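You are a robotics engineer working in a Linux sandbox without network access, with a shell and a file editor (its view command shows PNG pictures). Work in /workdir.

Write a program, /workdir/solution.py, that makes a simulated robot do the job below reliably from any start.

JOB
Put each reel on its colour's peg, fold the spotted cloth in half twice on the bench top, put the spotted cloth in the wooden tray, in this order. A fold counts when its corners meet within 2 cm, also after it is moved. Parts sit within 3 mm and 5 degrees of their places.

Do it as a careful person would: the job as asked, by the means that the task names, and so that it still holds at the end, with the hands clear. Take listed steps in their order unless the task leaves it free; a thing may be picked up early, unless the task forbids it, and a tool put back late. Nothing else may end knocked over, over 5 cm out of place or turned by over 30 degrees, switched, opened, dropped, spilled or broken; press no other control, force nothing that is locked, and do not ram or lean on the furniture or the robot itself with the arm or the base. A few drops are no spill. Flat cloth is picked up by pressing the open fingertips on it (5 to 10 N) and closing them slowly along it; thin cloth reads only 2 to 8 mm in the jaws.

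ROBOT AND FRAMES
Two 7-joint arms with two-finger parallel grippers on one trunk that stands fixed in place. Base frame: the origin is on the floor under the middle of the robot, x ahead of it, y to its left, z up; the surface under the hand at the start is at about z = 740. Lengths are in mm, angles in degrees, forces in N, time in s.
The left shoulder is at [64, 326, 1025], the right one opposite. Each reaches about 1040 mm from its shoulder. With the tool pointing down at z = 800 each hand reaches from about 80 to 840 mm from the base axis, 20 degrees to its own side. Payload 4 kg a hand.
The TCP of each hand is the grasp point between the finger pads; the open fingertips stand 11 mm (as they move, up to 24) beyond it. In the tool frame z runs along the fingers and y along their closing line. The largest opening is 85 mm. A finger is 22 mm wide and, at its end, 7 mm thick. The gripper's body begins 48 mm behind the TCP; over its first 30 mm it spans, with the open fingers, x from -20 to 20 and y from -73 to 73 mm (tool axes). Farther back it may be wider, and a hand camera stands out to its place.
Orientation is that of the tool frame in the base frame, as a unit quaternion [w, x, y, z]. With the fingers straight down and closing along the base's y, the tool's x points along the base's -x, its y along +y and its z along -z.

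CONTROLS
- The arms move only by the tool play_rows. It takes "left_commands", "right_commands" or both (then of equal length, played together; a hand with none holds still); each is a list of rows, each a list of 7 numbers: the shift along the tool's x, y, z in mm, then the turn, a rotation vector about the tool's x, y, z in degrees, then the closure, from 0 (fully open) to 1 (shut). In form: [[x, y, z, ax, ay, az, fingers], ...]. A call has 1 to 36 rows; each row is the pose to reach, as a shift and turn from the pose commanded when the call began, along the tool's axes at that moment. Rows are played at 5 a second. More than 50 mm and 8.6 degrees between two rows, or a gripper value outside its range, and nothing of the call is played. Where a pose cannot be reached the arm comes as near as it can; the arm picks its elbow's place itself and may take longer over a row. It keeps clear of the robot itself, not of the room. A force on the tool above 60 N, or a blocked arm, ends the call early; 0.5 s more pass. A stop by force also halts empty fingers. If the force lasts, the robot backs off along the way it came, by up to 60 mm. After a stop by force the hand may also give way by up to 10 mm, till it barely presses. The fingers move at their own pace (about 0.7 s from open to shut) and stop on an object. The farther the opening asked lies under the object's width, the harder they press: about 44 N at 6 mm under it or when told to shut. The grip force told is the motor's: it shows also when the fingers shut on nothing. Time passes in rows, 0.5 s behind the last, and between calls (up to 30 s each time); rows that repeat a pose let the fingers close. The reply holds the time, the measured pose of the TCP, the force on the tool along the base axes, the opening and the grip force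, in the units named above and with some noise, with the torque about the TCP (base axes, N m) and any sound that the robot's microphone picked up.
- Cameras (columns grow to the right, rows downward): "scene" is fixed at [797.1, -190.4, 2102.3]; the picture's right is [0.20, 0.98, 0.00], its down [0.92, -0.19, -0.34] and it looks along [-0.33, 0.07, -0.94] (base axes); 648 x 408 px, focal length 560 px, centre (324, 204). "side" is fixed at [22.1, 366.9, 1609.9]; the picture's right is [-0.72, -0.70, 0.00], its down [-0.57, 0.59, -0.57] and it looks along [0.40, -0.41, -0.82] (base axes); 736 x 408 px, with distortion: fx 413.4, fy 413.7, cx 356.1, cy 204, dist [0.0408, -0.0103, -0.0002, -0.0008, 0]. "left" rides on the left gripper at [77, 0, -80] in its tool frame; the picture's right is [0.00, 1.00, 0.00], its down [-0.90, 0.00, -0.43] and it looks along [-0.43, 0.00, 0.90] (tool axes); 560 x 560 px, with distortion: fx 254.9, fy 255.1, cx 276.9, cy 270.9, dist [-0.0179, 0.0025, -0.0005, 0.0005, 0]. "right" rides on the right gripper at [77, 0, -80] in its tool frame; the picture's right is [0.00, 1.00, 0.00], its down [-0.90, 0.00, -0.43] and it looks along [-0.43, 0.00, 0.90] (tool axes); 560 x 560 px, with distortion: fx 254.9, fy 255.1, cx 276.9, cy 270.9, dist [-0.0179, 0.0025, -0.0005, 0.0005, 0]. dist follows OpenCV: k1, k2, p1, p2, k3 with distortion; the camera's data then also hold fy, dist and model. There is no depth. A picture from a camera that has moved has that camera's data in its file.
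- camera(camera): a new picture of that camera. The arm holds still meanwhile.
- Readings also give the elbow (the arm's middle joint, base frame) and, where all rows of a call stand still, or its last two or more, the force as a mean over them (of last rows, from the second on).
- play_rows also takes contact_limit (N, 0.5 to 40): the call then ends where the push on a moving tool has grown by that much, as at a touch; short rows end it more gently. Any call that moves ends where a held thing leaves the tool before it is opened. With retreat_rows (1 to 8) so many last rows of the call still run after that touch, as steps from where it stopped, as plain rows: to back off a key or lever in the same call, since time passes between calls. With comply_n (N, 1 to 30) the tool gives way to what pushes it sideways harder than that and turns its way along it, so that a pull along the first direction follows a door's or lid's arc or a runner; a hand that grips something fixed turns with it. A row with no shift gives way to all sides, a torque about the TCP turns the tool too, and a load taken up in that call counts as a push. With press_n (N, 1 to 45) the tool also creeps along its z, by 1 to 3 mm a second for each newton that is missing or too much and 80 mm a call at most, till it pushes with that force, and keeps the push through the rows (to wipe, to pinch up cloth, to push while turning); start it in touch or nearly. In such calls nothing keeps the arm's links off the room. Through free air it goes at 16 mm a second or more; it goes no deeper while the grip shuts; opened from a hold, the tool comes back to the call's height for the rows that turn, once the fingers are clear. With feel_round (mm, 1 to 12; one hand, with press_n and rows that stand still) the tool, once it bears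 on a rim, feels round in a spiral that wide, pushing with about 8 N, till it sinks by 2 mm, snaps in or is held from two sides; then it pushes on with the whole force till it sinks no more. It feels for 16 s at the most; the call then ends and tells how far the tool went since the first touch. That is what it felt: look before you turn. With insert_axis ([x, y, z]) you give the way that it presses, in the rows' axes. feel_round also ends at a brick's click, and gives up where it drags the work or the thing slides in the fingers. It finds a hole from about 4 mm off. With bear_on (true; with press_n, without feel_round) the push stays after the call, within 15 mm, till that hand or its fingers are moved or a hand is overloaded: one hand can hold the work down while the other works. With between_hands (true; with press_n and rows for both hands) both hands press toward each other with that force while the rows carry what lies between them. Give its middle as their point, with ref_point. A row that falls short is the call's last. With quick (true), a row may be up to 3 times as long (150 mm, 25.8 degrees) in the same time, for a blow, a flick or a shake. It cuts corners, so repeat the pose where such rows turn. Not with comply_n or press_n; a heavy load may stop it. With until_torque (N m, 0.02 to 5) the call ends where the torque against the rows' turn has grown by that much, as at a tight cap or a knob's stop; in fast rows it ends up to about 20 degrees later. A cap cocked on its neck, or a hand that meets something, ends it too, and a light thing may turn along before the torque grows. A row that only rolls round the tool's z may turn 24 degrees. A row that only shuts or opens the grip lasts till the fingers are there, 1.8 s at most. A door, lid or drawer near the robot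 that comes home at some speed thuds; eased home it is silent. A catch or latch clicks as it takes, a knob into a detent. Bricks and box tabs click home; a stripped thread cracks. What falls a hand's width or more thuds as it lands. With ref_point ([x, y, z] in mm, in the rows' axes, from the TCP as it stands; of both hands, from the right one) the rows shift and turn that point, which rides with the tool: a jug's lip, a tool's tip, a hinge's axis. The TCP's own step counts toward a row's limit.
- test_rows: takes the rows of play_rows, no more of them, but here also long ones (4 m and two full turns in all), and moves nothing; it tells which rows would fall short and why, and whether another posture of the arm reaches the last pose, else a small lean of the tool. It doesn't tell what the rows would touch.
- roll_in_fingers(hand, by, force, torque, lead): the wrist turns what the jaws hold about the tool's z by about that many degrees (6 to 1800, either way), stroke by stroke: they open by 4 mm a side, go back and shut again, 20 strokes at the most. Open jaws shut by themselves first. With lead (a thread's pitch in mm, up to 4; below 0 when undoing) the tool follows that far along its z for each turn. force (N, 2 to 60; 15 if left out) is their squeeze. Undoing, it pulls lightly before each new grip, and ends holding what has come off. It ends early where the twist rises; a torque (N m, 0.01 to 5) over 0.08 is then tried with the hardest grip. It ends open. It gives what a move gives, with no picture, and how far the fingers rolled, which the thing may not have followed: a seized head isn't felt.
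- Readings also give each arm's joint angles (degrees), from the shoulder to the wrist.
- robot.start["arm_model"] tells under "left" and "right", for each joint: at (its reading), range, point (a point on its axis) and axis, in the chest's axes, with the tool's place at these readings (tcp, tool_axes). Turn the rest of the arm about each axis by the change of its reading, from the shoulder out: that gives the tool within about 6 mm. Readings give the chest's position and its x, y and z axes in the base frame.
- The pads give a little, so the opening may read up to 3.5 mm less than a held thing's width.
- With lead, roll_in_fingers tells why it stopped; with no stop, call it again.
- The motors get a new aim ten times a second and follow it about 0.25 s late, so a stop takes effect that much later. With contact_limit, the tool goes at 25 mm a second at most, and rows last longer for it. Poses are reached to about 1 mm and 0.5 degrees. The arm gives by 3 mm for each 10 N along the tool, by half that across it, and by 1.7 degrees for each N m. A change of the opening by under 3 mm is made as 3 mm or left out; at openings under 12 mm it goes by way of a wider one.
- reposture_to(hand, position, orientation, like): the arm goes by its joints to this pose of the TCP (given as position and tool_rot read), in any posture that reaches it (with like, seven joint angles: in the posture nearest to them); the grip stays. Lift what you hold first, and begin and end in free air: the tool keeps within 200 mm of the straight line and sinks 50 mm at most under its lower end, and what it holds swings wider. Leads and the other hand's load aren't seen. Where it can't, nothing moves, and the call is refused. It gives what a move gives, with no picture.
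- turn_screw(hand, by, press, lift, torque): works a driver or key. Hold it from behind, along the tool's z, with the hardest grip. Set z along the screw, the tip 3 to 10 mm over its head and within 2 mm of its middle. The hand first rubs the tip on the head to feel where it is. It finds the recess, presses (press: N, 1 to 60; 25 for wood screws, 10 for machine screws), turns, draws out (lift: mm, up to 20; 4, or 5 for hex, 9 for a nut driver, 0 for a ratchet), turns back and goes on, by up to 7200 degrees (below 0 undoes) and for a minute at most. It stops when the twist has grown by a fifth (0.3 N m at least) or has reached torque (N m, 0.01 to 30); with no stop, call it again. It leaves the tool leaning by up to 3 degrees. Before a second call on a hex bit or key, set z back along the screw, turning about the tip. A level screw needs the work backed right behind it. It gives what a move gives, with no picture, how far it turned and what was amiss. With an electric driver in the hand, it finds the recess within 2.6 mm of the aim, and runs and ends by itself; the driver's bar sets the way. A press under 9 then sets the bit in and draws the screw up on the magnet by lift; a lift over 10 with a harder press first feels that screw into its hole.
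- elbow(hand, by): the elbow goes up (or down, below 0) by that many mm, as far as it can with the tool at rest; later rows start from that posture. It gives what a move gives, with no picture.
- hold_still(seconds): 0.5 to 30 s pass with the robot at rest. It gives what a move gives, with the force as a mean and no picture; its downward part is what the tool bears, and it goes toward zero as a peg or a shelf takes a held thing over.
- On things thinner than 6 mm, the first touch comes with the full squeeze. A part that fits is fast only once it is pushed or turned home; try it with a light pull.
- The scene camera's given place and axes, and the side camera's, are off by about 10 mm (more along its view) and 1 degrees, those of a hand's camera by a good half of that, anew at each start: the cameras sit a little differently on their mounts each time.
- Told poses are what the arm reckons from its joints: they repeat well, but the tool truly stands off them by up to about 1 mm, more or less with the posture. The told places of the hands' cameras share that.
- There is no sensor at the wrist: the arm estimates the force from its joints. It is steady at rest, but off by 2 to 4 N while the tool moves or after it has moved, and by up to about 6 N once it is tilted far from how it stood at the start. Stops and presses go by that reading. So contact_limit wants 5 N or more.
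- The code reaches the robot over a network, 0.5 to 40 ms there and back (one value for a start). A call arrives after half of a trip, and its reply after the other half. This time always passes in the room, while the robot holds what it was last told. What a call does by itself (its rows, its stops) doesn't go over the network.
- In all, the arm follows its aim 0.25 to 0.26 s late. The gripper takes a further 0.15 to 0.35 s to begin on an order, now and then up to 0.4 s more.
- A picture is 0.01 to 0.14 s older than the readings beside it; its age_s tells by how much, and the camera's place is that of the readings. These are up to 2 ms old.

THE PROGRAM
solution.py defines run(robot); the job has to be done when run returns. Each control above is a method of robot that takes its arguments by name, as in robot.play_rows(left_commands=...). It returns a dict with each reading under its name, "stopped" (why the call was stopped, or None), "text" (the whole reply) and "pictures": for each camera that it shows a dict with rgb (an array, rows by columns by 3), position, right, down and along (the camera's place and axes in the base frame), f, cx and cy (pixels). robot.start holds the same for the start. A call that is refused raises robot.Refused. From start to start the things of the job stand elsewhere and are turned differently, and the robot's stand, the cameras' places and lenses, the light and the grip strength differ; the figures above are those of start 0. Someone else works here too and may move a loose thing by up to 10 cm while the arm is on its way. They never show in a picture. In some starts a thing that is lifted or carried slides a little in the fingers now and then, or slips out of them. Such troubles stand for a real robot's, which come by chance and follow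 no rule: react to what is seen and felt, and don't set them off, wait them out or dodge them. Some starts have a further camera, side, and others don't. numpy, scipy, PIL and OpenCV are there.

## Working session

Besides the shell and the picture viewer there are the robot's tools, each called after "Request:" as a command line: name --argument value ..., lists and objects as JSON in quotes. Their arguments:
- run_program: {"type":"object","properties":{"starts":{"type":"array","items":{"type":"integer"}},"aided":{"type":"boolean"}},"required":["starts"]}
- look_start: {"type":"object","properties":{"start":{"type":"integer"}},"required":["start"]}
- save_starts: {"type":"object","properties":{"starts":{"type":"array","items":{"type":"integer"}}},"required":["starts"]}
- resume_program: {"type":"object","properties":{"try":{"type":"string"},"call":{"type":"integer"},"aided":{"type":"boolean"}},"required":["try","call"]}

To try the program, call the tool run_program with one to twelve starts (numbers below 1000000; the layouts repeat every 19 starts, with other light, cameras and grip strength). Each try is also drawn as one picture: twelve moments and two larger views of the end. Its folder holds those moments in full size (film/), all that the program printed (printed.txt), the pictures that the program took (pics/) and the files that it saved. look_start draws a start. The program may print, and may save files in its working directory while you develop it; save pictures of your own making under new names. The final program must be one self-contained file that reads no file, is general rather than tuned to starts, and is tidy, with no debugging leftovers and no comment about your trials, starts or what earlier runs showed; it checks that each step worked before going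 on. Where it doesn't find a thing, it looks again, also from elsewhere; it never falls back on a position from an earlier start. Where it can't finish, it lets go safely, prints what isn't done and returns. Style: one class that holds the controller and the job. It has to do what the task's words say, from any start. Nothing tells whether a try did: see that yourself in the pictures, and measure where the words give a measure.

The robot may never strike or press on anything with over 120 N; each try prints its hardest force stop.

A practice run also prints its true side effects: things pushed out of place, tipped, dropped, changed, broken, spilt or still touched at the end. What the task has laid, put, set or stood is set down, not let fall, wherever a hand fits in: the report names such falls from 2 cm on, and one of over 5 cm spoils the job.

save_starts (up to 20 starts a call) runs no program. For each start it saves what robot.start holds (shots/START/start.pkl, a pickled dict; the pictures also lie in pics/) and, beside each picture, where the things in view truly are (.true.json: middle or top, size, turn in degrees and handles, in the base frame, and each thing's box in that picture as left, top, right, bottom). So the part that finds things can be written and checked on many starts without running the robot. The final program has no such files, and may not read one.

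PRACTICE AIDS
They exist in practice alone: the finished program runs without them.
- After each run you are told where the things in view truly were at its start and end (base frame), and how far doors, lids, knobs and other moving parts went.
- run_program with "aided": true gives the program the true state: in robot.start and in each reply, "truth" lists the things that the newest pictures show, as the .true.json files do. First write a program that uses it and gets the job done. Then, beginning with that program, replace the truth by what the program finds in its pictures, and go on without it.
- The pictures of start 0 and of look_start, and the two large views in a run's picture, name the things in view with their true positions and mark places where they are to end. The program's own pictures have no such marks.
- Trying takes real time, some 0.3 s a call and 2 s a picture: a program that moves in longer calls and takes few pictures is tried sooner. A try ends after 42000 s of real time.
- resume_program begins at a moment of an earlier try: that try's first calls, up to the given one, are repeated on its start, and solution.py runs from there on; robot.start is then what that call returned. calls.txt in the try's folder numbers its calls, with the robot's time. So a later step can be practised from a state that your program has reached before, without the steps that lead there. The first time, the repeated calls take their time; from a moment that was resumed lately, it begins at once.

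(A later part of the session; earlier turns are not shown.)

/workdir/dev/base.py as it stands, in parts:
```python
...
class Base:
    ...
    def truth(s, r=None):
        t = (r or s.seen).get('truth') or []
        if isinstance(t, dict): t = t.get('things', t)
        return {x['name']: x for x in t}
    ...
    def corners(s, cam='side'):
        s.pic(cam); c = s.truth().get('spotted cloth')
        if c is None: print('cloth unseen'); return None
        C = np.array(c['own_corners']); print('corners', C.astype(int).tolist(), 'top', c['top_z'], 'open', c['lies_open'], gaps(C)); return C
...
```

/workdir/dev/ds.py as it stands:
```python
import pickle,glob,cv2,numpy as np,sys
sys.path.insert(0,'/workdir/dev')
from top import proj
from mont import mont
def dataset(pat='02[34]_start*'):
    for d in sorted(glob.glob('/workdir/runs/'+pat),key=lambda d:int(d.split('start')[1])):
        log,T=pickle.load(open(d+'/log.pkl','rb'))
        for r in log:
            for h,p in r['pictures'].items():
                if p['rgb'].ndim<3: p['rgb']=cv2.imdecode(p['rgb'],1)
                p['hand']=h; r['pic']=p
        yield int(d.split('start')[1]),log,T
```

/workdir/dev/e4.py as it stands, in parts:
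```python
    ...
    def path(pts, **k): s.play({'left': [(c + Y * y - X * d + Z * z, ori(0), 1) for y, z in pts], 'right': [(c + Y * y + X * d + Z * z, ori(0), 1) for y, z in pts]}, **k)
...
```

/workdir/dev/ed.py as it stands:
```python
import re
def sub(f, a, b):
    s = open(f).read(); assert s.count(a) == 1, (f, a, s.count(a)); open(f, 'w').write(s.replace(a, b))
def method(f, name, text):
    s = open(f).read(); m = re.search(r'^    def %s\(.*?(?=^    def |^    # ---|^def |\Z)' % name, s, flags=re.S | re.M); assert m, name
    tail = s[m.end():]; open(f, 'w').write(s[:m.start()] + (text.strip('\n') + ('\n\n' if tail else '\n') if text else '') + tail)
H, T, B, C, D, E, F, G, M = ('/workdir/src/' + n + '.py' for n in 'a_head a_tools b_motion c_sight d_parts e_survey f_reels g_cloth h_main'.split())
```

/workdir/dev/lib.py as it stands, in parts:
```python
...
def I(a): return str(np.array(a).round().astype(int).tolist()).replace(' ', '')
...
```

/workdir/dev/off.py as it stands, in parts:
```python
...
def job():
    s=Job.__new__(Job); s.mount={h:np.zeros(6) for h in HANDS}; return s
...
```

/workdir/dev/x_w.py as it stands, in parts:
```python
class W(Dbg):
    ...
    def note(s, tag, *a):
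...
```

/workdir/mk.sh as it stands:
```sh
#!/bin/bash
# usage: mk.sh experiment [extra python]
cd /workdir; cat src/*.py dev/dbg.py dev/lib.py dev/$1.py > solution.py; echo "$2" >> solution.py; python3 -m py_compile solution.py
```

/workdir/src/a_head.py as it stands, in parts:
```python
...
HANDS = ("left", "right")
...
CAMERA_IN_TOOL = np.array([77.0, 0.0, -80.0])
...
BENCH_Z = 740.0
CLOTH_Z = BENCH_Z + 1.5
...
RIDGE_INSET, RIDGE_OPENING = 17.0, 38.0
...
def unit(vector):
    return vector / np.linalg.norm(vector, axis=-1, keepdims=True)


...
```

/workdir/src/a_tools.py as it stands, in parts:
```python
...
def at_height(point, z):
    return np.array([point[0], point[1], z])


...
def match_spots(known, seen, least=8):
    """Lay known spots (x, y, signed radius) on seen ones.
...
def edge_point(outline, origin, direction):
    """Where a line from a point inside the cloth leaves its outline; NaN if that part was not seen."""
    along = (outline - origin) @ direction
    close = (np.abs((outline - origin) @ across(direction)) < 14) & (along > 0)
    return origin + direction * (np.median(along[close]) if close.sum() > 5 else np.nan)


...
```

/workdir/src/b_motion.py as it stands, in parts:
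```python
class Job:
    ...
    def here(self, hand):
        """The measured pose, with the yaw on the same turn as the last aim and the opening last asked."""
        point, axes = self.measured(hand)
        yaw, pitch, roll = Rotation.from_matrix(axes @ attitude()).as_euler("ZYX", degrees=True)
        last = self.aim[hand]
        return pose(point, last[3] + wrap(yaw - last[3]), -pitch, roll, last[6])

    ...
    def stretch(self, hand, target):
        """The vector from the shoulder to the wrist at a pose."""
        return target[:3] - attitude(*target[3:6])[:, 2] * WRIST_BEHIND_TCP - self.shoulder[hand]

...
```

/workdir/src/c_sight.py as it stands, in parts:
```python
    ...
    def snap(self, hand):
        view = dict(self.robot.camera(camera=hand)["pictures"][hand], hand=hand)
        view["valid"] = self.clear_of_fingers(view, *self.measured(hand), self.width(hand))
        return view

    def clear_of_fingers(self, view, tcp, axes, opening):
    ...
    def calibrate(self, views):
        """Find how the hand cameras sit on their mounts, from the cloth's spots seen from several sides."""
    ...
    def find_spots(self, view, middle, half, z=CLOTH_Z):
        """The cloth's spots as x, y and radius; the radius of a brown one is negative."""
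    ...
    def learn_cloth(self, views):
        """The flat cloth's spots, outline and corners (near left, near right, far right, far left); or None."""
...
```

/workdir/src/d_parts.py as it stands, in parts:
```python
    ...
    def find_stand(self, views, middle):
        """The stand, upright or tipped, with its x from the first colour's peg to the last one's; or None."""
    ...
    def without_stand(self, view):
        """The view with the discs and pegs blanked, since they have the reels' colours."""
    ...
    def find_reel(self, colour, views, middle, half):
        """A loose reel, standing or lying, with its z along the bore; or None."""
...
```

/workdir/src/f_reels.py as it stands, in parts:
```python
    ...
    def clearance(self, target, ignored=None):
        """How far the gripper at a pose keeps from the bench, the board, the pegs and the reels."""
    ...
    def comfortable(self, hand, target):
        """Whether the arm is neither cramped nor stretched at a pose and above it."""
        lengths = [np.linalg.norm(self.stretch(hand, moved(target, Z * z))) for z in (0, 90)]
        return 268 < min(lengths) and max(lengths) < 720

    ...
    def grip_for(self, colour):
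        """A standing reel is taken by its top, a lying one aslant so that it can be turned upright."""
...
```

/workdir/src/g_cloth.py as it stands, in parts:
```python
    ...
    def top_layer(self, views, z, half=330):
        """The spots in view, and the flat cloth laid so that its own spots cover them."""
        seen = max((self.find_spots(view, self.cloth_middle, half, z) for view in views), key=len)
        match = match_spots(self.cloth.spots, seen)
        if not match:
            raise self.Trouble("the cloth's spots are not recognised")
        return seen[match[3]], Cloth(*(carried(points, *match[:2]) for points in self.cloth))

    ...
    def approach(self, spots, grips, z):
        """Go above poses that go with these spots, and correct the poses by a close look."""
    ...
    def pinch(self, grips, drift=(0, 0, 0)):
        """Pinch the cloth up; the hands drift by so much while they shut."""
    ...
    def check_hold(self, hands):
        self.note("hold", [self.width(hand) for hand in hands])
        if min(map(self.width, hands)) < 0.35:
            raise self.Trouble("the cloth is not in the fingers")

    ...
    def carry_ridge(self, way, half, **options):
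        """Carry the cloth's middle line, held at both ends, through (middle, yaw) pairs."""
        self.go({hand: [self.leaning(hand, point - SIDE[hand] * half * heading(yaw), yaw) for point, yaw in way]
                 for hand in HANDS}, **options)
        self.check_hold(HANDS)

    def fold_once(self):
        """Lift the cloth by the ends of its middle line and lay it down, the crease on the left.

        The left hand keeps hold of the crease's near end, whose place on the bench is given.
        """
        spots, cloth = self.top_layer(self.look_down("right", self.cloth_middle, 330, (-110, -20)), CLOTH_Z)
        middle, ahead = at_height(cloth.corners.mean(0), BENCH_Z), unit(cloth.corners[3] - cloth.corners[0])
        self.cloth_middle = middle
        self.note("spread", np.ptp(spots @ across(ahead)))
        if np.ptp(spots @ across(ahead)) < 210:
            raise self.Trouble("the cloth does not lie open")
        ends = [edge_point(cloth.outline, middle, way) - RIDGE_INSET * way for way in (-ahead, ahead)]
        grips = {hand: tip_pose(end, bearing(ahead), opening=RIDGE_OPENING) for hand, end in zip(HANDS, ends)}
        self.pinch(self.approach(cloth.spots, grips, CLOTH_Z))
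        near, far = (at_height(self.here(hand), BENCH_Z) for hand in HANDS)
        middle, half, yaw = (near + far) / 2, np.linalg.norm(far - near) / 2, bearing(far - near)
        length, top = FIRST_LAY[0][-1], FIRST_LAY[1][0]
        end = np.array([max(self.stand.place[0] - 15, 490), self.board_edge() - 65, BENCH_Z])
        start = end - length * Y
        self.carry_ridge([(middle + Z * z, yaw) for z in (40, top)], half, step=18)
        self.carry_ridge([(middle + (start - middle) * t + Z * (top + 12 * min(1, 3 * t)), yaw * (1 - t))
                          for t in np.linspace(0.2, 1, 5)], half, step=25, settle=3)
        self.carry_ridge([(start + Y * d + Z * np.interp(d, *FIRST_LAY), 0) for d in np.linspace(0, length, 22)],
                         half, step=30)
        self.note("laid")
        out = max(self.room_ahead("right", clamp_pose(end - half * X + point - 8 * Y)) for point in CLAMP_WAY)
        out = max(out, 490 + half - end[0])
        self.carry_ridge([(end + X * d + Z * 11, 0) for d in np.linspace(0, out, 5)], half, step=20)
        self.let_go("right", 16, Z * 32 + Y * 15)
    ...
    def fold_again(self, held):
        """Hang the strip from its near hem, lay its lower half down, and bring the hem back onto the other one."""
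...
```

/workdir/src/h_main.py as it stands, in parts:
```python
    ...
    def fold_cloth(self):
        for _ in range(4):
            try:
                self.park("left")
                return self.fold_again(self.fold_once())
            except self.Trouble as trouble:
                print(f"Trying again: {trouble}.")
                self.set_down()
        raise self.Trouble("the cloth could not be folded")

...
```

```bash
cd /workdir && cat dev/off.py dev/dbg.py dev/lib.py dev/x_w.py dev/emb.py; cat runs/099_start132/pics/011_right.json; ls runs/099_start132/pics/*.png | tr '\n' ' ' | sed 's#runs/099_start132/pics/##g'
```

```text
import sys,glob,time; sys.path.insert(0,'/workdir/dev')
from ds import *
exec(''.join(open(f).read() for f in sorted(glob.glob('/workdir/src/*.py'))))
np.set_printoptions(precision=1, suppress=True, linewidth=170)
def job():
    s=Job.__new__(Job); s.mount={h:np.zeros(6) for h in HANDS}; return s
def view_of(r):
    v=dict(r['pic']); h=v['hand']; w,x,y,z=r['state'][h+'_tool_rot']
    v['tcp']=np.array(r['state'][h+'_position']); v['tool']=Rotation.from_quat([x,y,z,w]).as_matrix()
    v['valid']=job().clear_of_fingers(v,v['tcp'],v['tool'],r['state'][h+'_width']); return v
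def logs(pat):
    for d in sorted(glob.glob('/workdir/runs/'+pat),key=lambda d:(d.split('/')[-1][:3],int(d.split('start')[1]))):
        try: L=pickle.load(open(d+'/log.pkl','rb'))
        except FileNotFoundError: continue
        s=job(); s.mount=L['mount']
        if L['cloth']: s.cloth=Cloth(*L['cloth']); s.cloth_middle=s.cloth.corners.mean(0)
        for v in L['log']:
            v['rgb']=cv2.imdecode(v['rgb'],1); v['valid']=s.clear_of_fingers(v,*v['tcp'],v['width'])
        yield int(d.split('start')[1]),s,L['log']
def draw(s,v,P,im=None,col=(255,0,0),r=1):
    im=v['rgb'][:,:,::-1].copy() if im is None else im
    for p in s.project(v,np.atleast_2d(P)): cv2.circle(im,tuple(p.round().astype(int).tolist()),r,col,-1)
    return im
import pickle, time
np.set_printoptions(precision=1, suppress=True, linewidth=200)
class Dbg(Job):
    "logs pictures and compares with the truth"
    def __init__(s, robot):
        if 'arm_model' not in robot.start: robot.start['arm_model'] = {h: {'point': [0, [60, 330 * SIDE[h], 0]]} for h in HANDS}
        super().__init__(robot); s.T = {}; s.log = []; s.take(robot.start)
    def take(s, r):
        s.now = {t['name'].replace(' waxed thread reel', ''): t for t in r.get('truth') or []}; s.T.update(s.now)
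    def snap(s, hand):
        r = s.robot.camera(camera=hand); s.take(r)
        view = dict(r["pictures"][hand], hand=hand); view["valid"] = s.clear_of_fingers(view, *s.measured(hand), s.width(hand))
        s.log.append(dict({k: v for k, v in view.items() if k != 'valid'}, rgb=cv2.imencode('.png', view['rgb'])[1], truth=s.now, tcp=s.measured(hand), width=s.width(hand), clock=s.state['clock']))
        return view
    def play(s, paths, **k):
        stop = Job.play(s, paths, **k); import sys
        s.__dict__.setdefault('trace', []).append((sys._getframe(2).f_code.co_name, {h: (s.here(h), s.state[h + '_joint angles'], s.width(h)) for h in HANDS}, stop, s.state['clock']))
        return stop
    def dump(s):
        pickle.dump(dict(trace=s.__dict__.get('trace'), log=s.log, mount=s.mount, cloth=tuple(getattr(s, 'cloth', None) or ())), open('log.pkl', 'wb'))
    def err(s, c, part):
        if part is None: return 'NONE'
        if c not in s.T: return str(part.place)
        return f"{part.place - s.T[c]['centre']} {np.degrees(np.arccos(min(1,abs(part.turn.apply(Z)[2])))):.0f}/{s.T[c]['tilt']} {part.fit:.2f}"
def setup(robot, w=85):
    s = Dbg(robot); s.aim['left'] = pose([0,0,0], 90, opening=w); s.aim['right'] = pose([0,0,0], -90, opening=w); s.note = lambda *a: None
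    for h in HANDS: s.aim[h] = s.here(h)
    def st(tag):
        s.take(robot.camera(camera='scene')); T = s.T['spotted cloth']; C = np.array(T['own_corners']).astype(int)
        g = max(np.linalg.norm(a - b) for a, b in combinations(C, 2))
        print(tag, round(g), str((C[[0, 2, 3]] - C[1]).tolist()).replace(' ', ''), C[1], int(T['top_z'] - 740)); return C, np.array(T['corners'])
    return s, st
def top(s, C, back=(60, -70)):
    s.go({'left': [moved(s.here('left'), Z * 60), pose([450, 200, 1000], 90)]})
    s.rise('right'); s.look_from('right', s.viewpoint('right', C[1] + [*back, 0], 190, -90))
def holder(s):
    def tip(h):
        p, R = s.measured(h); return p + R[:, 2] * 24 - R[:, 0] * 11
    ends = {h: at_height(tip(h), 740) for h in HANDS}
    middle, half = (ends["left"] + ends["right"]) / 2, np.linalg.norm(ends["left"] - ends["right"]) / 2
    def follow(way, spread=0, **options):
        s.go({"left": [corner_pose(point + (half + spread) * heading(yaw), yaw, -SECOND_TILT) for point, yaw in way],
              "right": [corner_pose(point - half * heading(yaw), yaw - 180, -12) for point, yaw in way]}, **options)
    return middle, half, bearing(ends["left"] - ends["right"]), follow
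def grab(s, grips, shift={}):
    s.go({h: [moved(g, Z * 90), moved(g, Z * 22)] for h, g in grips.items()}, settle=1)
    s.touch_down(grips)
    s.play({hand: moved(s.here(hand), shift.get(hand, 0), opening=0) for hand in grips}, least=6, press_n=7)
    for _ in range(3):
        s.go({hand: moved(s.here(hand), Z * 2, 0) for hand in grips}, settle=3)
        if min(s.state[hand + "_grip_force"] for hand in grips) > 9: break
def gap(s, turn=0, n=2):
    C = truth(s)[0]; g = max(np.linalg.norm(a - b) for a, b in combinations(C, 2))
    return f"G{g:.0f}{I(carried(C[[0, 2, 3]] - C[1], np.exp(-1j * np.radians(turn)), 0)[:, :n])}"
def truth(s):
    s.take(s.robot.camera(camera='scene')); T = s.T['spotted cloth']; return np.array(T['own_corners']), np.array(T['corners'])
def I(a): return str(np.array(a).round().astype(int).tolist()).replace(' ', '')
def restore(s):
    s.mount = {h: np.array(m) for h, m in EMB['mount'].items()}; s.cloth = Cloth(*map(np.array, EMB['cloth'])); s.reels = {}
    s.stand = Part(np.array(EMB['stand']), Rotation.identity(), 0, 0); s.tray = Part(np.array(EMB['tray']), Rotation.identity(), 0, 0)
    s.take(s.robot.camera(camera='scene')); s.cloth_middle = np.array(s.T['spotted cloth']['centre'])
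class W(Dbg):
    def gap(s, turn=0):
        C = truth(s)[0]; g = max(np.linalg.norm(a - b) for a, b in combinations(C, 2))
        return f"G{g:.0f}{I(carried(C[[0, 2, 3]] - C[1], np.exp(-1j * np.radians(turn)), 0)[:, :2])}"
    def note(s, tag, *a):
        p = lambda *t: print(*t, end=' ')
        if tag == 'hold': s.ws.append(min(a[0]))
        if tag == 'tent': s.log[-1]['tag'] = tag; s.log[-1]['held'] = a[1]
        if tag == 'shift': C = truth(s)[0]; p('T' + I((C[0] - a[0] - TENT_CORNER)[:2]) + I(a[1][:2]))
        if tag == 'lean2' and a[0] != -25: p('lean', a[0])
        if tag == 'lean' and (a[0] > 4 or s.stand.place[2] > DISC_Z + 2): p('S', round(a[0]), round(s.stand.place[2] - DISC_Z, 1))
        if tag == 'fold1': C = truth(s)[0]; p('F1' + I((C[[1, 2]] - C[[0, 3]])[:, :2]) + '~' + I(a[0]))
        if tag == 'drag': C = truth(s)[0]; p('e' + I((C[[2, 3]] - a[1].corners[3])[:, :2]))
        if tag == 'packet':
            s.np = getattr(s, 'np', 0) + 1
            p(len(a[0]))
            if s.np == 1: p(s.gap(bearing(a[1])))
        if tag == 'again': p('A' + a[0])
        if tag == 'gap': p('~' + I(-a[0][:2]))
        if tag == 'snap' and globals().get('RES'): s.snap('right')
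        if tag == 'nose': s.snap('right'); p('N', s.width('left'), s.width('right'))
        if tag == 'clamped': p('C', s.width('right'))
        if tag == 'spread' and a[0] < 280: p('spread', round(a[0]))
        if tag == 'local' and abs(a[0][1]) < 150: p('L' + I(a[0]), s.gap())
        if tag == 'trail' and globals().get('RES'): s.snap('right'); p(s.gap(bearing(a[0])))
    def unwind(s, h):
        if s.cloth: print('U' + h[0], end=' ')
        Job.unwind(s, h)
    def put_reels(s):
        if globals().get('REELS', 0): Job.put_reels(s)
    def set_down(s):
        import sys, traceback; e = sys.exc_info()[1]
        if e: print([f.name + str(f.lineno) for f in traceback.extract_tb(e.__traceback__)[1:-1]], str(e)[:90], [l[:200] for l in s.state['text'].split('\n') if 'reach' in l])
        if globals().get('HALT', 1) and 'not where' not in str(e): raise SystemExit
        Job.set_down(s)
def run(robot):
    s = W(robot); s.ws = []
    if 'VARIANTS' in globals():
        key = round(float(np.dot(robot.start['pictures']['scene']['position'], [1, 3, 7])), 1)
        v = VARIANTS[KEYS.get(key, 0) % len(VARIANTS)]; print(str(v).replace("'", '').replace(' ', ''), end=' '); globals().update(v)
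    try:
        if globals().get('RES'):
            s.aim['left'] = pose([0,0,0], 90, opening=s.width('left')); s.aim['right'] = pose([0,0,0], -90, opening=s.width('right'))
            for h in HANDS: s.aim[h] = s.here(h)
            restore(s); exec(RES)
        else: s.work()
    except SystemExit: pass
    finally: s.dump(); print('wmin', min(s.ws, default=0))
import sys,pickle,base64,numpy as np
L=pickle.load(open(f'/workdir/runs/{sys.argv[1]}/log.pkl','rb')); T={}
for v in L['log']: T.update(v['truth'])
c=[np.array(a) for a in L['cloth']]; c[1]=c[1][::2]
print('EMB =',dict(mount={h:np.round(m,3).tolist() for h,m in L['mount'].items()},cloth=[np.round(a,1).tolist() for a in c],stand=T['reel stand']['centre'],tray=T['wooden tray']['centre'],yaw=T['wooden tray'].get('yaw',T['wooden tray'].get('turn'))))
{"position": [480.2, -229.4, 1169.8], "right": [0.8657, 0.5006, 0.0009], "down": [0.475, -0.8219, 0.3143], "along": [0.158, -0.2717, -0.9494], "f": 254.9, "cx": 276.9, "cy": 270.9, "fy": 255.1, "dist": [-0.0179, 0.0025, -0.0005, 0.0005, 0], "model": "radial", "age_s": 0.019}000_left.png 000_right.png 000_scene.png 000_side.png 011_right.png 014_right.png 018_right.png 021_right.png 024_right.png 028_right.png 032_right.png 039_left.png 043_left.png 046_left.png 049_left.png 053_left.png 056_left.png 068_right.png 071_right.png 074_right.png 078_right.png 081_right.png 085_right.png 088_right.png 095_left.png 099_left.png 102_left.png 105_left.png 109_left.png 112_left.png 116_left.png 120_left.png 123_left.png 127_left.png 130_left.png 134_left.png 137_left.png 141_left.png 146_left.png 180_left.png 196_left.png 219_left.png 236_left.png 240_left.png 243_left.png 246_left.png 249_left.png 253_left.png 256_left.png 259_left.png 262_left.png 265_left.png 269_left.png 272_left.png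 275_left.png 278_left.png 281_left.png 285_left.png 288_left.png 291_left.png 294_left.png 297_left.png 300_left.png 304_left.png 307_left.png 310_left.png 313_left.png 316_left.png 319_left.png 323_left.png 326_left.png 329_left.png 332_left.png 335_left.png 338_left.png 342_left.png 345_left.png 348_left.png 351_left.png 354_left.png 357_left.png 360_left.png 364_left.png 367_left.png 370_left.png 
```

```bash
cd /workdir && sed -n '140,215p' runs/099_start132/calls.txt | awk '{printf "%s %s %s | ", $1,$2,$4}'
```

```text
140 170.2 play_rows | 141 171.7 play_rows | 142 172.4 play_rows | 143 173.4 play_rows | 144 174.8 play_rows | 145 175.7 play_rows | 146 176.6 play_rows | 147 180.5 play_rows | 148 181.8 play_rows | 149 183.0 play_rows | 150 183.2 test_rows | 151 183.9 play_rows | 152 185.1 play_rows | 153 186.3 play_rows | 154 186.3 camera | 155 187.5 play_rows | 156 189.7 play_rows | 157 191.1 play_rows | 158 191.2 test_rows | 159 192.1 play_rows | 160 193.8 play_rows | 161 194.7 play_rows | 162 198.6 play_rows | 163 199.9 play_rows | 164 201.0 play_rows | 165 201.2 test_rows | 166 201.9 play_rows | 167 203.1 play_rows | 168 204.2 play_rows | 169 204.2 camera | 170 205.4 play_rows | 171 207.6 play_rows | 172 208.5 play_rows | 173 208.6 test_rows | 174 209.6 play_rows | 175 211.8 play_rows | 176 212.7 play_rows | 177 214.2 play_rows | 178 214.9 play_rows | 179 215.8 play_rows | 180 217.1 play_rows | 181 217.8 play_rows | 182 218.8 play_rows | 183 222.5 play_rows | 184 223.8 play_rows | 185 225.0 play_rows | 186 225.1 test_rows | 187 225.8 play_rows | 188 227.9 play_rows | 189 229.1 play_rows | 190 229.1 camera | 191 230.2 play_rows | 192 232.4 play_rows | 193 233.9 play_rows | 194 233.9 test_rows | 195 234.8 play_rows | 196 236.9 play_rows | 197 237.8 play_rows | 198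 241.7 play_rows | 199 243.0 play_rows | 200 244.3 play_rows | 201 244.4 test_rows | 202 245.1 play_rows | 203 248.4 play_rows | 204 249.5 play_rows | 205 249.5 camera | 206 250.3 play_rows | 207 250.3 test_rows | 208 251.9 play_rows | 209 251.9 camera | 210 251.9 test_rows | 211 255.4 play_rows | 212 255.4 camera | 213 255.5 test_rows | 214 259.0 play_rows | 215 259.0 camera | 
```

```bash
cd /workdir && cat > dev/pics.py <<'EOF'
from off import *
import json, os
CAM=np.array([[0,1,0],[-0.9026,0,-0.4305],[-0.4305,0,0.9026]])
def load(run):
    s=job(); V={}
    for f in sorted(glob.glob(f'/workdir/runs/{run}/pics/*.json')):
        n,h=os.path.basename(f)[:-5].split('_')[:2]
        if h not in HANDS or int(n)==0: continue
        v=json.load(open(f)); v={k:np.array(a) if isinstance(a,list) else a for k,a in v.items()}
        v['rgb']=cv2.imread(f[:-5]+'.png')[:,:,::-1].copy(); v['hand']=h
        R=np.array([v['right'],v['down'],v['along']]).T@CAM; tcp=v['position']-R@CAMERA_IN_TOOL
        v['tcp']=(tcp,R); v['valid']=s.clear_of_fingers(v,tcp,R,85); V[int(n)]=v
    return s,V
def study(s,V,middle,first=13):
    views=list(V.values())[:first]; s.cloth_middle=np.array([*middle,CLOTH_Z])
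    for v in views: v['spots']=s.find_spots(v,s.cloth_middle,330)
    ok=s.calibrate(views); s.cloth=ok and s.learn_cloth(views); return ok
EOF
cat > /tmp/a.py <<'EOF'
import sys; sys.path.insert(0,'/workdir/dev')
from pics import *
s,V=load('099_start132'); print(study(s,V,(526,-290)), s.cloth and s.cloth.corners)
for k,v in V.items():
    if k<150 or k>360: print(k,v['hand'],v['tcp'][0], end=' | ')
EOF
python3 /tmp/a.py
```

```text
True [[ 464.8  -54.5  741.5]
 [ 313.1 -383.9  741.5]
 [ 581.9 -517.7  741.5]
 [ 733.7 -188.3  741.5]]
11 right [ 513.5 -286.8 1080.8] | 14 right [ 574.7 -312.1 1050.8] | 18 right [ 561.4 -341.6  933. ] | 21 right [ 405.8 -464.1  852.5] | 24 right [ 516.  -279.7  964.6] | 28 right [ 551.1 -386.4  851.1] | 32 right [ 394.  -130.6  971.9] | 39 left [ 448.4 -116.8 1049.7] | 43 left [ 562.9 -213.8  931.9] | 46 left [405.6 -93.3 849.5] | 49 left [ 411.  -141.9  963.2] | 53 left [ 545.9 -164.7  850.4] | 56 left [ 315.4 -228.   970.4] | 68 right [ 512.5 -285.9 1081.4] | 71 right [ 583.4 -318.4 1066. ] | 74 right [ 571.6 -353.5  948.7] | 78 right [ 413.3 -470.2  865.6] | 81 right [ 528.2 -281.7  979.2] | 85 right [ 559.6 -393.3  866. ] | 88 right [ 401.3 -136.6  985.9] | 95 left [ 442.7 -108.9 1065.1] | 99 left [ 561.8 -208.3  947.7] | 102 left [413.4 -99.4 864.7] | 105 left [ 409.8 -136.7  979.1] | 109 left [ 546.4 -160.8  865.5] | 112 left [ 316.6 -221.4  985.5] | 116 left [486.    2.1 995.5] | 120 left [486.   24.8 996.5] | 123 left [535.7  63.8 930.4] | 127 left [537.2  64.1 929.7] | 130 left [535.4  67.7 931. ] | 134 left [535.   66.9 929.6] | 137 left [536.9  64.4 930. ] | 141 left [535.1  63.2 930.5] | 146 left [647.5  77.3 833. ] | 364 left [535.   63.7 930.5] | 367 left [537.   65.1 930.1] | 370 left [535.8  67.  929.9] | 
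```

```bash
cd /workdir && cat > /tmp/a.py <<'EOF'
import sys; sys.path.insert(0,'/workdir/dev')
from pics import *
s,V=load('099_start132'); study(s,V,(526,-290))
s.stand=s.find_stand([V[k] for k in (123,127,130)],np.array([535,10,740.])); print(s.stand.place,s.stand.turn.as_euler('ZYX',degrees=True))
s.shoulder={'left':np.array([64,326,1025.])}
for ks in ((134,137,141),(240,243,246),(364,367,370)):
    views=[s.without_stand(V[k]) for k in ks]
    r=s.find_reel('yellow',views,s.stand.place+70*Y,260); print(r.place,r.turn.apply(Z),r.fit)
s.reels={'yellow':r}; s.seated=['red','blue','green','black']
def bp(choices,ignored=None):
    for t,d in choices: print(t,d,s.clearance(t,ignored),s.comfortable('left',t),np.linalg.norm(s.stretch('left',t)))
s.best_pose=bp; s.grip_for('yellow')
cv2.imwrite('view/a.png',np.hstack([V[k]['rgb'][:,:,::-1] for k in (137,367)]))
EOF
python3 /tmp/a.py
```

```text
[534.9   9.8 761.6] [-0.3  0.5  0. ]
[538.6 173.3 754.5] [-0. -1. -0.] 0.7887632145675714
[479.5 154.4 754.5] [-1.   0.2  0. ] 0.8519307848506859
[480.2 155.4 754.5] [ 1.  -0.2  0. ] 0.8375993822602006
[472.3 157.  767.6 -11.4  32.    0.   44. ] 0 -1.5 True 282.48066322839236
[495.3 152.3 765.8 -11.4 -50.    0.   44. ] 2 -1.5 True 702.3522112663784
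[475.6 156.3 767.7 -11.4  24.    0.   44. ] 4 -1.5 True 323.34054169553434
[492.2 153.  766.9 -11.4 -42.    0.   44. ] 6 -1.5 True 667.3885661274635
[488.1 153.8 767.6 168.6  32.    0.   44. ] 0 -1.5 True 619.9421569671273
[465.1 158.4 765.8 168.6 -50.    0.   44. ] 2 -1.5 False 215.54576491967967
[484.8 154.4 767.7 168.6  24.    0.   44. ] 4 -1.5 True 579.3545563869153
[468.2 157.8 766.9 168.6 -42.    0.   44. ] 6 -1.5 False 239.35139550975865
```

View /workdir/view/a.png

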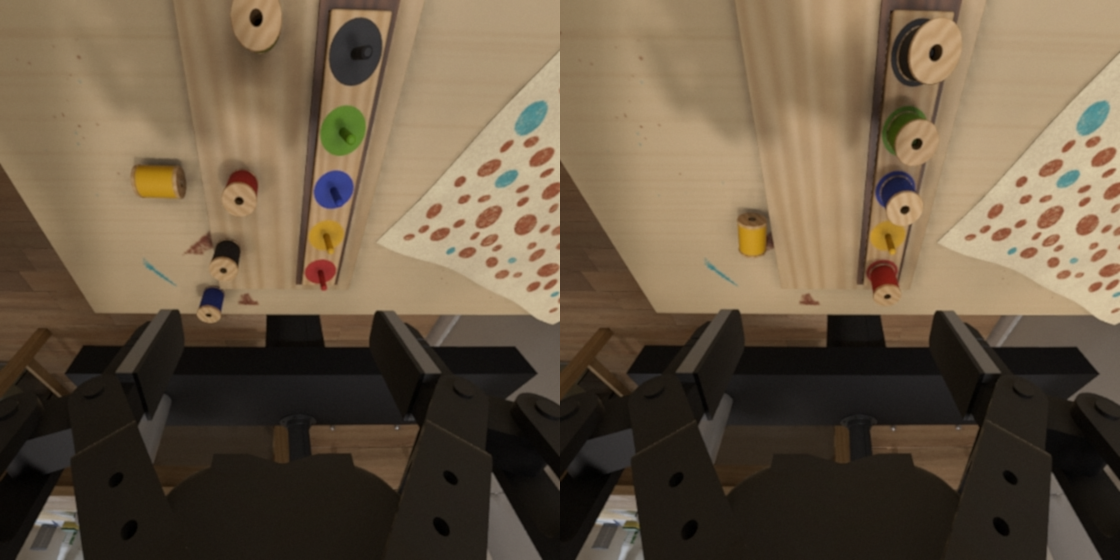

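```bash
cd /workdir && python3 - <<'EOF'
import json,glob
for f in glob.glob('shots/0/pics/*scene.true.json')+glob.glob('shots/0/*scene.true.json'):
    for t in json.load(open(f)) if isinstance(json.load(open(f)),list) else json.load(open(f)).get('things',[]):
        if 'board' in t['name'] or 'stand' in t['name'] or 'tray' in t['name']: print({k:v for k,v in t.items() if k!='box'})
EOF
awk '$2>245{printf "%s %s %s | ", $1,$2,$4}' runs/099_start128/calls.txt; ls runs/099_start128/pics/*.png | tail -32 | sed 's#.*/##' | tr '\n' ' '
```

```text
{'name': 'sewing tray', 'top': [391.0, -423.0, 745.0], 'size': [215.0, 245.0], 'yaw': -95.0}
{'name': 'reel board', 'centre': [435.0, 200.0, 747.0], 'size': [170.0, 280.0, 14.0], 'yaw': -90.0, 'tilt': 0, 'foot_top_z': [740.0, 754.0]}
{'name': 'reel stand', 'centre': [435.0, 160.0, 771.0], 'size': [40.0, 240.0, 44.0], 'yaw': -90.0, 'tilt': 0, 'foot_top_z': [749.0, 793.0]}
{'name': 'wooden tray', 'centre': [391.0, -423.0, 752.0], 'size': [225.0, 255.0, 25.0], 'yaw': -95.0, 'tilt': 0, 'foot_top_z': [740.0, 765.0]}
194 245.2 play_rows | 195 246.4 play_rows | 196 247.2 play_rows | 197 247.2 test_rows | 198 250.9 play_rows | 199 250.9 camera | 200 250.9 test_rows | 201 254.4 play_rows | 202 254.4 camera | 203 254.4 test_rows | 204 257.9 play_rows | 205 257.9 camera | 206 258.9 play_rows | 207 258.9 test_rows | 208 260.6 play_rows | 209 260.6 test_rows | 210 263.5 play_rows | 211 263.5 camera | 212 263.5 test_rows | 213 267.0 play_rows | 214 267.1 camera | 215 271.8 play_rows | 216 271.8 camera | 217 271.8 camera | 218 273.5 play_rows | 219 274.8 play_rows | 220 276.5 play_rows | 221 283.6 play_rows | 222 284.9 play_rows | 223 287.8 play_rows | 224 290.9 play_rows | 225 295.9 play_rows | 226 299.1 play_rows | 227 300.5 play_rows | 228 301.8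 play_rows | 229 303.0 play_rows | 230 303.0 test_rows | 231 306.9 play_rows | 232 306.9 camera | 233 309.5 play_rows | 234 311.3 play_rows | 235 311.3 camera | 236 314.4 play_rows | 237 316.2 play_rows | 238 317.9 play_rows | 239 320.4 play_rows | 240 320.4 test_rows | 241 325.1 play_rows | 242 327.8 play_rows | 243 331.3 play_rows | 244 331.3 camera | 245 333.7 play_rows | 246 336.2 play_rows | 247 337.5 play_rows | 248 338.9 play_rows | 249 340.4 play_rows | 250 341.6 play_rows | 251 343.0 play_rows | 252 343.1 test_rows | 253 346.9 play_rows | 254 347.0 test_rows | 255 348.7 play_rows | 256 348.7 camera | 257 348.7 test_rows | 258 352.2 play_rows | 259 352.2 camera | 260 353.0 play_rows | 261 353.0 test_rows | 262 354.1 play_rows | 263 354.1 test_rows | 264 357.2 play_rows | 265 357.3 camera | 266 357.3 test_rows | 267 360.8 play_rows | 268 360.8 camera | 269 361.1 test_rows | 270 364.2 play_rows | 271 364.2 camera | 272 364.3 test_rows | 273 367.8 play_rows | 274 367.8 camera | 275 371.8 play_rows | 276 371.8 camera | 277 373.2 play_rows | 278 374.3 play_rows | 279 376.0 play_rows | 280 381.6 play_rows | 281 382.7 play_rows | 282 383.4 play_rows | 283 383.4 test_rows | 284 384.7 play_rows | 285 385.6 play_rows | 286 385.6 test_rows | 287 388.9 play_rows | 288 388.9 camera | 289 388.9 test_rows | 290 392.4 play_rows | 291 392.4 camera | 292 392.8 test_rows | 293 396.1 play_rows | 294 396.1 camera | 295 396.1 test_rows | 296 399.6 play_rows | 297 399.7 camera | 298 400.7 play_rows | 299 400.7 test_rows | 300 404.5 play_rows | 301 410.0 play_rows | 302 410.0 camera | 303 411.9 play_rows | 304 413.2 play_rows | 305 414.9 play_rows | 306 416.4 play_rows | 307 417.7 play_rows | 308 419.8 play_rows | 309 419.8 test_rows | 310 421.5 play_rows | 311 421.5 camera | 312 421.5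 test_rows | 313 425.1 play_rows | 314 425.1 camera | 315 428.7 play_rows | 316 430.8 play_rows | 317 433.5 play_rows | 318 434.4 play_rows | 319 435.8 play_rows | 320 437.1 play_rows | 321 438.2 play_rows | 322 439.4 play_rows | 323 439.4 test_rows | 324 444.5 play_rows | 325 448.6 play_rows | 326 451.9 play_rows | 327 454.4 play_rows | 328 455.8 play_rows | 329 457.1 play_rows | 330 458.2 play_rows | 331 459.0 play_rows | 332 459.0 test_rows | 333 461.9 play_rows | 334 461.9 test_rows | 335 464.0 play_rows | 336 464.0 camera | 337 464.0 test_rows | 338 467.5 play_rows | 339 467.6 camera | 340 467.9 test_rows | 341 469.8 play_rows | 342 469.8 camera | 343 469.9 test_rows | 344 473.4 play_rows | 345 473.4 camera | 195_left.png 198_left.png 202_left.png 206_left.png 228_left.png 231_left.png 234_left.png 241_right.png 244_right.png 246_left.png 247_right.png 265_right.png 268_right.png 278_right.png 291_right.png 294_right.png 300_right.png 303_right.png 307_right.png 310_right.png 312_right.png 325_right.png 328_right.png 331_right.png 334_right.png 340_left.png 349_right.png 352_right.png 376_right.png 379_right.png 382_right.png 385_right.png 
```

```bash
cd /workdir && cat > /tmp/a.py <<'EOF'
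import sys; sys.path.insert(0,'/workdir/dev')
from pics import *
s,V=load('099_start128'); print(study(s,V,(497,-232)), s.cloth.corners)
ims=[V[k]['rgb'][:,:,::-1] for k in (244,247,265,278,291,294)]
cv2.imwrite('view/a.png',np.vstack([np.hstack(ims[:3]),np.hstack(ims[3:])]))
EOF
python3 /tmp/a.py
```

```text
True [[ 409.3   -4.5  741.5]
 [ 296.7 -349.7  741.5]
 [ 581.2 -448.8  741.5]
 [ 693.8 -103.6  741.5]]
```

View /workdir/view/a.png

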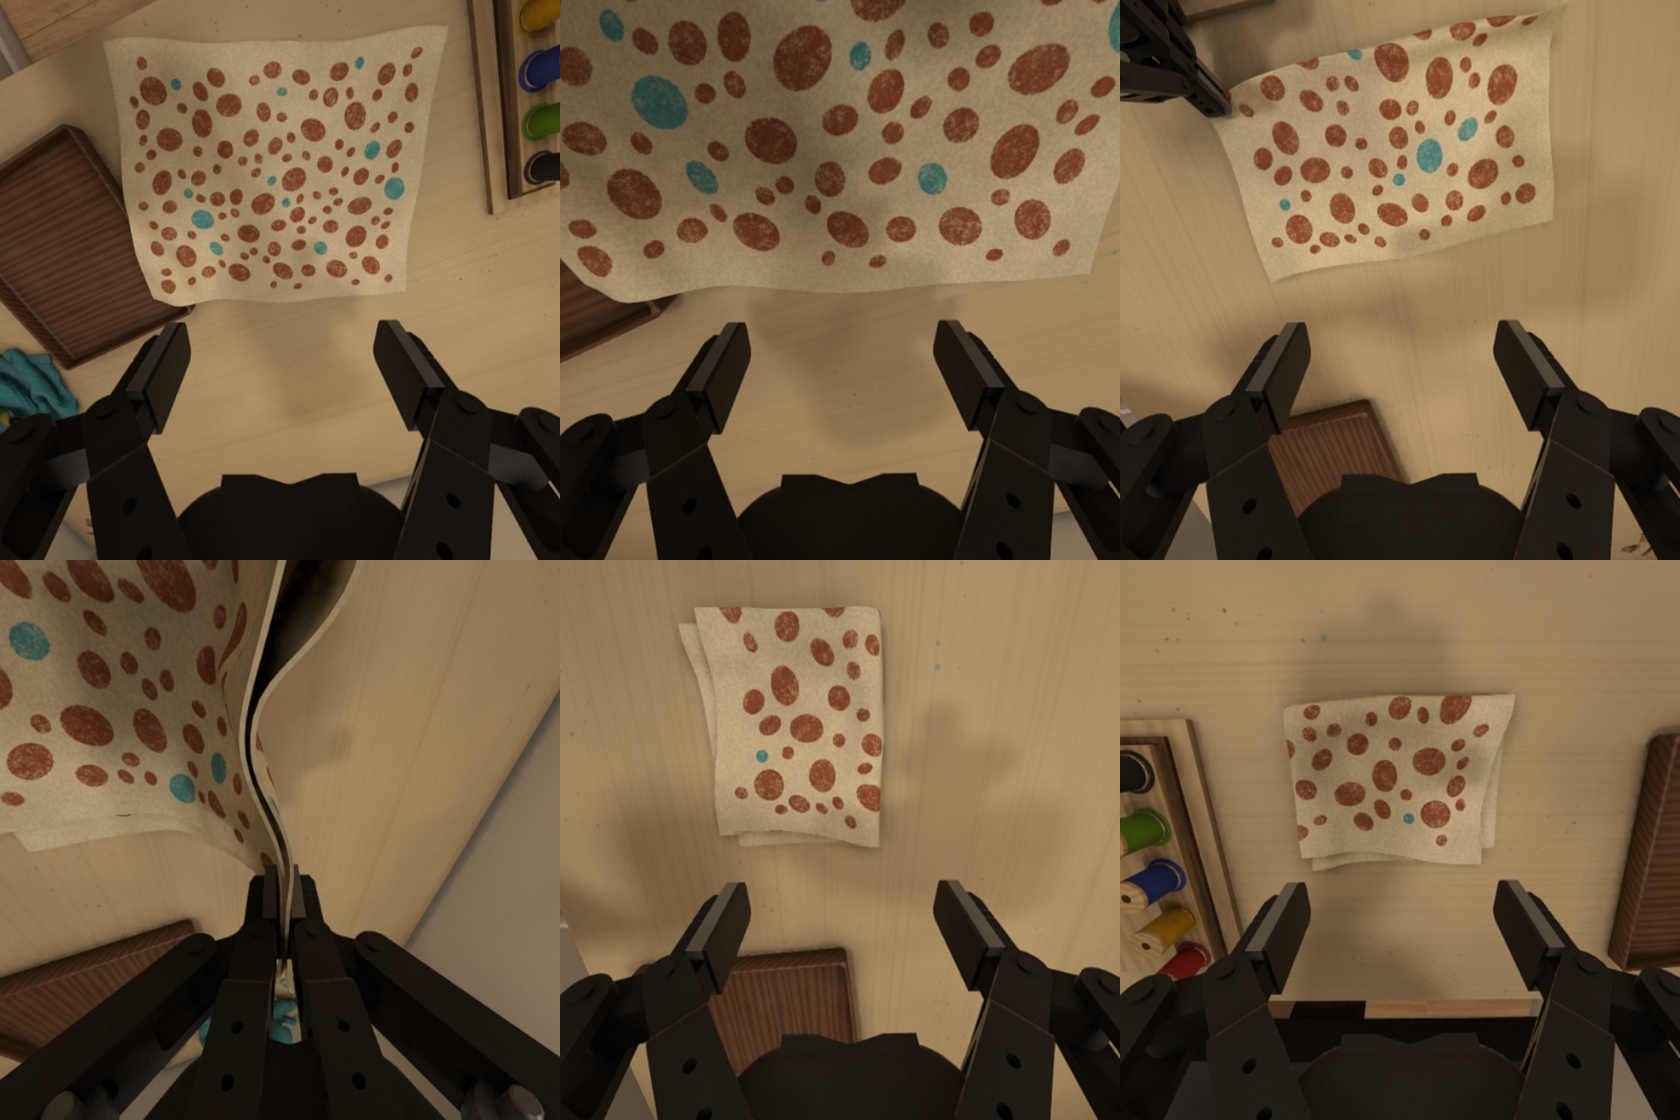

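```bash
cd /workdir && cp solution.py /tmp/final_099.py && cat > solution.py <<'EOF'
def run(robot):
    r = robot.camera(camera='scene')
    for t in r.get('truth') or []:
        if 'spotted' in t['name']: print(t['own_corners'], r.get('left_position'), robot.start['left_position'])
EOF
```

```text
(no output)
```

Request:
resume_program --try "099_start128" --call 232 --aided true

```text
start 128: the program ran to its end; ended at 307 s after 1 calls; force stops 0; side effects: cover cloth is still touched; picture: runs/100_start128/film.png
truly, at the start (base frame, mm): red waxed thread reel middle [488.0, 164.0, 769.0], turned 33.0 degrees; yellow waxed thread reel middle [603.0, 145.0, 769.0], turned -90.0 degrees; blue waxed thread reel middle [302.0, 131.0, 755.0], turned -88.0 degrees; green waxed thread reel middle [426.0, 145.0, 769.0], turned -90.0 degrees; black waxed thread reel middle [544.0, 145.0, 769.0], turned -90.0 degrees; spotted cloth middle [497.0, -232.0, 742.0], its own corners [[409.0, -6.0, 741.0], [297.0, -350.0, 741.0], [575.0, -438.0, 752.0], [691.0, -107.0, 742.0]], 100% lying open; bench top top [685.0, -255.0, 740.0], turned -90.0 degrees; sewing tray top [494.0, -515.0, 745.0], turned -84.0 degrees; reel stand middle [485.0, 60.0, 771.0], turned -90.0 degrees; reel board middle [485.0, 100.0, 747.0], turned -90.0 degrees; wooden tray middle [494.0, -515.0, 752.0], turned -84.0 degrees
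truly, at the end (base frame, mm): red waxed thread reel middle [385.0, 60.0, 783.0], turned 42.0 degrees; yellow waxed thread reel middle [434.0, 60.0, 783.0], turned -90.0 degrees; blue waxed thread reel middle [483.0, 60.0, 783.0], turned -134.0 degrees; green waxed thread reel middle [532.0, 60.0, 783.0], turned -90.0 degrees; black waxed thread reel middle [581.0, 60.0, 783.0], turned -90.0 degrees; spotted cloth middle [691.0, -117.0, 743.0], its own corners [[540.0, -214.0, 741.0], [543.0, -210.0, 743.0], [843.0, -202.0, 741.0], [839.0, -184.0, 741.0]], 51% lying open; bench top top [685.0, -255.0, 740.0], turned -90.0 degrees; sewing tray top [494.0, -515.0, 745.0], turned -84.0 degrees; reel stand middle [484.0, 60.0, 771.0], turned -90.0 degrees; reel board middle [484.0, 100.0, 747.0], turned -90.0 degrees; wooden tray middle [494.0, -515.0, 752.0], turned -84.0 degrees
[[540.0, -214.0, 741.0], [543.0, -210.0, 743.0], [843.0, -202.0, 741.0], [839.0, -184.0, 741.0]] None [558.4, -40.6, 773.0]
```

```bash
cd /workdir && cat > solution.py <<'EOF'
def run(robot):
    for c in ('left','right','scene'): r = robot.camera(camera=c)
    for t in r.get('truth') or []:
        if 'spotted' in t['name']: print(t['own_corners'], [robot.start[k] for k in ('left_position','right_position','left_width','right_width')])
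EOF
cat > /tmp/a.py <<'EOF'
import sys; sys.path.insert(0,'/workdir/dev')
import off
from pics import *
o=off.whole_corners
def w(c): print('raw',c); return o(c)
off.whole_corners=w
s,V=load('099_start128'); print(study(s,V,(497,-232)), s.cloth.corners, list(V)[:30])
spots,cloth=s.top_layer([V[241],V[244]],CLOTH_Z); print(cloth.corners)
middle, ahead = at_height(cloth.corners.mean(0), BENCH_Z), unit(cloth.corners[3] - cloth.corners[0])
print([edge_point(cloth.outline, middle, way) - RIDGE_INSET * way for way in (-ahead, ahead)])
for k in (246,247):
    print(match_spots(cloth.spots, s.find_spots(V[k], V[k]['tcp'][0], 150, CLOTH_Z), least=6)[:2], V[k]['tcp'][0])
EOF
python3 /tmp/a.py
```

```text
raw [[ 409.3   -4.5  742.4]
 [ 296.7 -349.7  742.1]
 [ 574.9 -439.2  749.6]
 [ 693.8 -103.6  739.3]]
True [[ 409.3   -4.5  741.5]
 [ 296.7 -349.7  741.5]
 [ 581.2 -448.8  741.5]
 [ 693.8 -103.6  741.5]] [11, 14, 18, 21, 24, 28, 31, 38, 42, 45, 48, 52, 55, 59, 63, 66, 70, 73, 77, 80, 84, 89, 106, 123, 140, 164, 180, 183, 186, 191]
[[ 409.4   -4.5  741.5]
 [ 296.8 -349.8  741.5]
 [ 581.3 -448.8  741.5]
 [ 693.9 -103.6  741.5]]
[array([ 376.8, -185.4,  740. ]), array([ 629.6, -273.5,  740. ])]
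(np.complex128(0.9999993491850085+0.0011408898104108994j), np.complex128(-1.2017568788262452-1.2458051842700115j)) [ 376.7 -185.8  823.2]
(np.complex128(0.9999997004514862-0.0007740135255961524j), np.complex128(0.7438008936514962+0.7036009003634831j)) [ 629.1 -272.8  822. ]
```

Request:
resume_program --try "099_start128" --call 222 --aided true

```text
start 128: the program ran to its end; ended at 285 s after 3 calls; force stops 0; side effects: cover cloth is still touched; picture: runs/101_start128/film.png
truly, at the start (base frame, mm): red waxed thread reel middle [488.0, 164.0, 769.0], turned 33.0 degrees; yellow waxed thread reel middle [603.0, 145.0, 769.0], turned -90.0 degrees; blue waxed thread reel middle [302.0, 131.0, 755.0], turned -88.0 degrees; green waxed thread reel middle [426.0, 145.0, 769.0], turned -90.0 degrees; black waxed thread reel middle [544.0, 145.0, 769.0], turned -90.0 degrees; spotted cloth middle [497.0, -232.0, 742.0], its own corners [[409.0, -6.0, 741.0], [297.0, -350.0, 741.0], [575.0, -438.0, 752.0], [691.0, -107.0, 742.0]], 100% lying open; bench top top [685.0, -255.0, 740.0], turned -90.0 degrees; sewing tray top [494.0, -515.0, 745.0], turned -84.0 degrees; reel stand middle [485.0, 60.0, 771.0], turned -90.0 degrees; reel board middle [485.0, 100.0, 747.0], turned -90.0 degrees; wooden tray middle [494.0, -515.0, 752.0], turned -84.0 degrees
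truly, at the end (base frame, mm): red waxed thread reel middle [385.0, 60.0, 783.0], turned 42.0 degrees; yellow waxed thread reel middle [434.0, 60.0, 783.0], turned -90.0 degrees; blue waxed thread reel middle [483.0, 60.0, 783.0], turned -134.0 degrees; green waxed thread reel middle [532.0, 60.0, 783.0], turned -90.0 degrees; black waxed thread reel middle [581.0, 60.0, 783.0], turned -90.0 degrees; spotted cloth middle [498.0, -231.0, 742.0], its own corners [[403.0, -22.0, 741.0], [304.0, -334.0, 741.0], [582.0, -402.0, 794.0], [686.0, -121.0, 742.0]], 93% lying open; bench top top [685.0, -255.0, 740.0], turned -90.0 degrees; sewing tray top [494.0, -515.0, 745.0], turned -84.0 degrees; reel stand middle [484.0, 60.0, 771.0], turned -90.0 degrees; wooden tray middle [494.0, -515.0, 752.0], turned -84.0 degrees; reel board middle [484.0, 100.0, 747.0], turned -90.0 degrees
[[403.0, -22.0, 741.0], [304.0, -334.0, 741.0], [582.0, -402.0, 794.0], [686.0, -121.0, 742.0]] [[376.1, -187.5, 765.7], [631.2, -274.0, 765.8], 2.4, 2.4]
```

```bash
cd /workdir && cat > dev/emb2.py <<'EOF'
import sys; sys.path.insert(0,'/workdir/dev')
from pics import *
run=sys.argv[1]; mid,stand,tray=map(eval,sys.argv[2:5])
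s,V=load(run); study(s,V,mid); c=[np.array(a) for a in s.cloth]; c[1]=c[1][::2]
print('EMB =',dict(mount={h:np.round(m,3).tolist() for h,m in s.mount.items()},cloth=[np.round(a,1).tolist() for a in c],stand=[*stand,763],tray=[*tray,765]))
EOF
cat > /tmp/t1.py <<'EOF'
import sys; sys.path.insert(0,'dev')
from ed import *
sub(G,'''    def fold_once(self):
        """Lift the cloth by the ends of its middle line and lay it down, the crease on the left.

        The left hand keeps hold of the crease's near end, whose place on the bench is given.
        """
''','''    def pinch_middle_line(self):
''')
sub(G,'''        self.pinch(self.approach(cloth.spots, grips, CLOTH_Z))
''','''        self.pinch(self.approach(cloth.spots, grips, CLOTH_Z))

    def fold_once(self):
        """Lift the cloth by the ends of its middle line and lay it down, the crease on the left.

        The left hand keeps hold of the crease's near end, whose place on the bench is given.
        """
''')
sub(G,'''                 for hand in HANDS}, **options)
        self.check_hold(HANDS)
''','''                 for hand in HANDS}, **options)
        self.note("ridge")
        self.check_hold(HANDS)
''')
sub(M,'''                return self.fold_again(''','''                self.pinch_middle_line()
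                return self.fold_again(''')
sub('dev/x_w.py','''        if tag == 'again':''','''        if tag == 'ridge' and globals().get('RIDGE'): C = truth(s)[0]; print('R', I(C), I(s.here('left')[:3]), I(s.here('right')[:6])); s.snap('right'); s.snap('left')
        if tag == 'again':''')
EOF
python3 /tmp/t1.py; python3 dev/emb2.py 099_start128 497,-232 484,60 494,-515 > /tmp/emb; ./mk.sh x_w "$(cat /tmp/emb); RIDGE=1; RES='s.fold_once()'"
```

```text
(no output)
```

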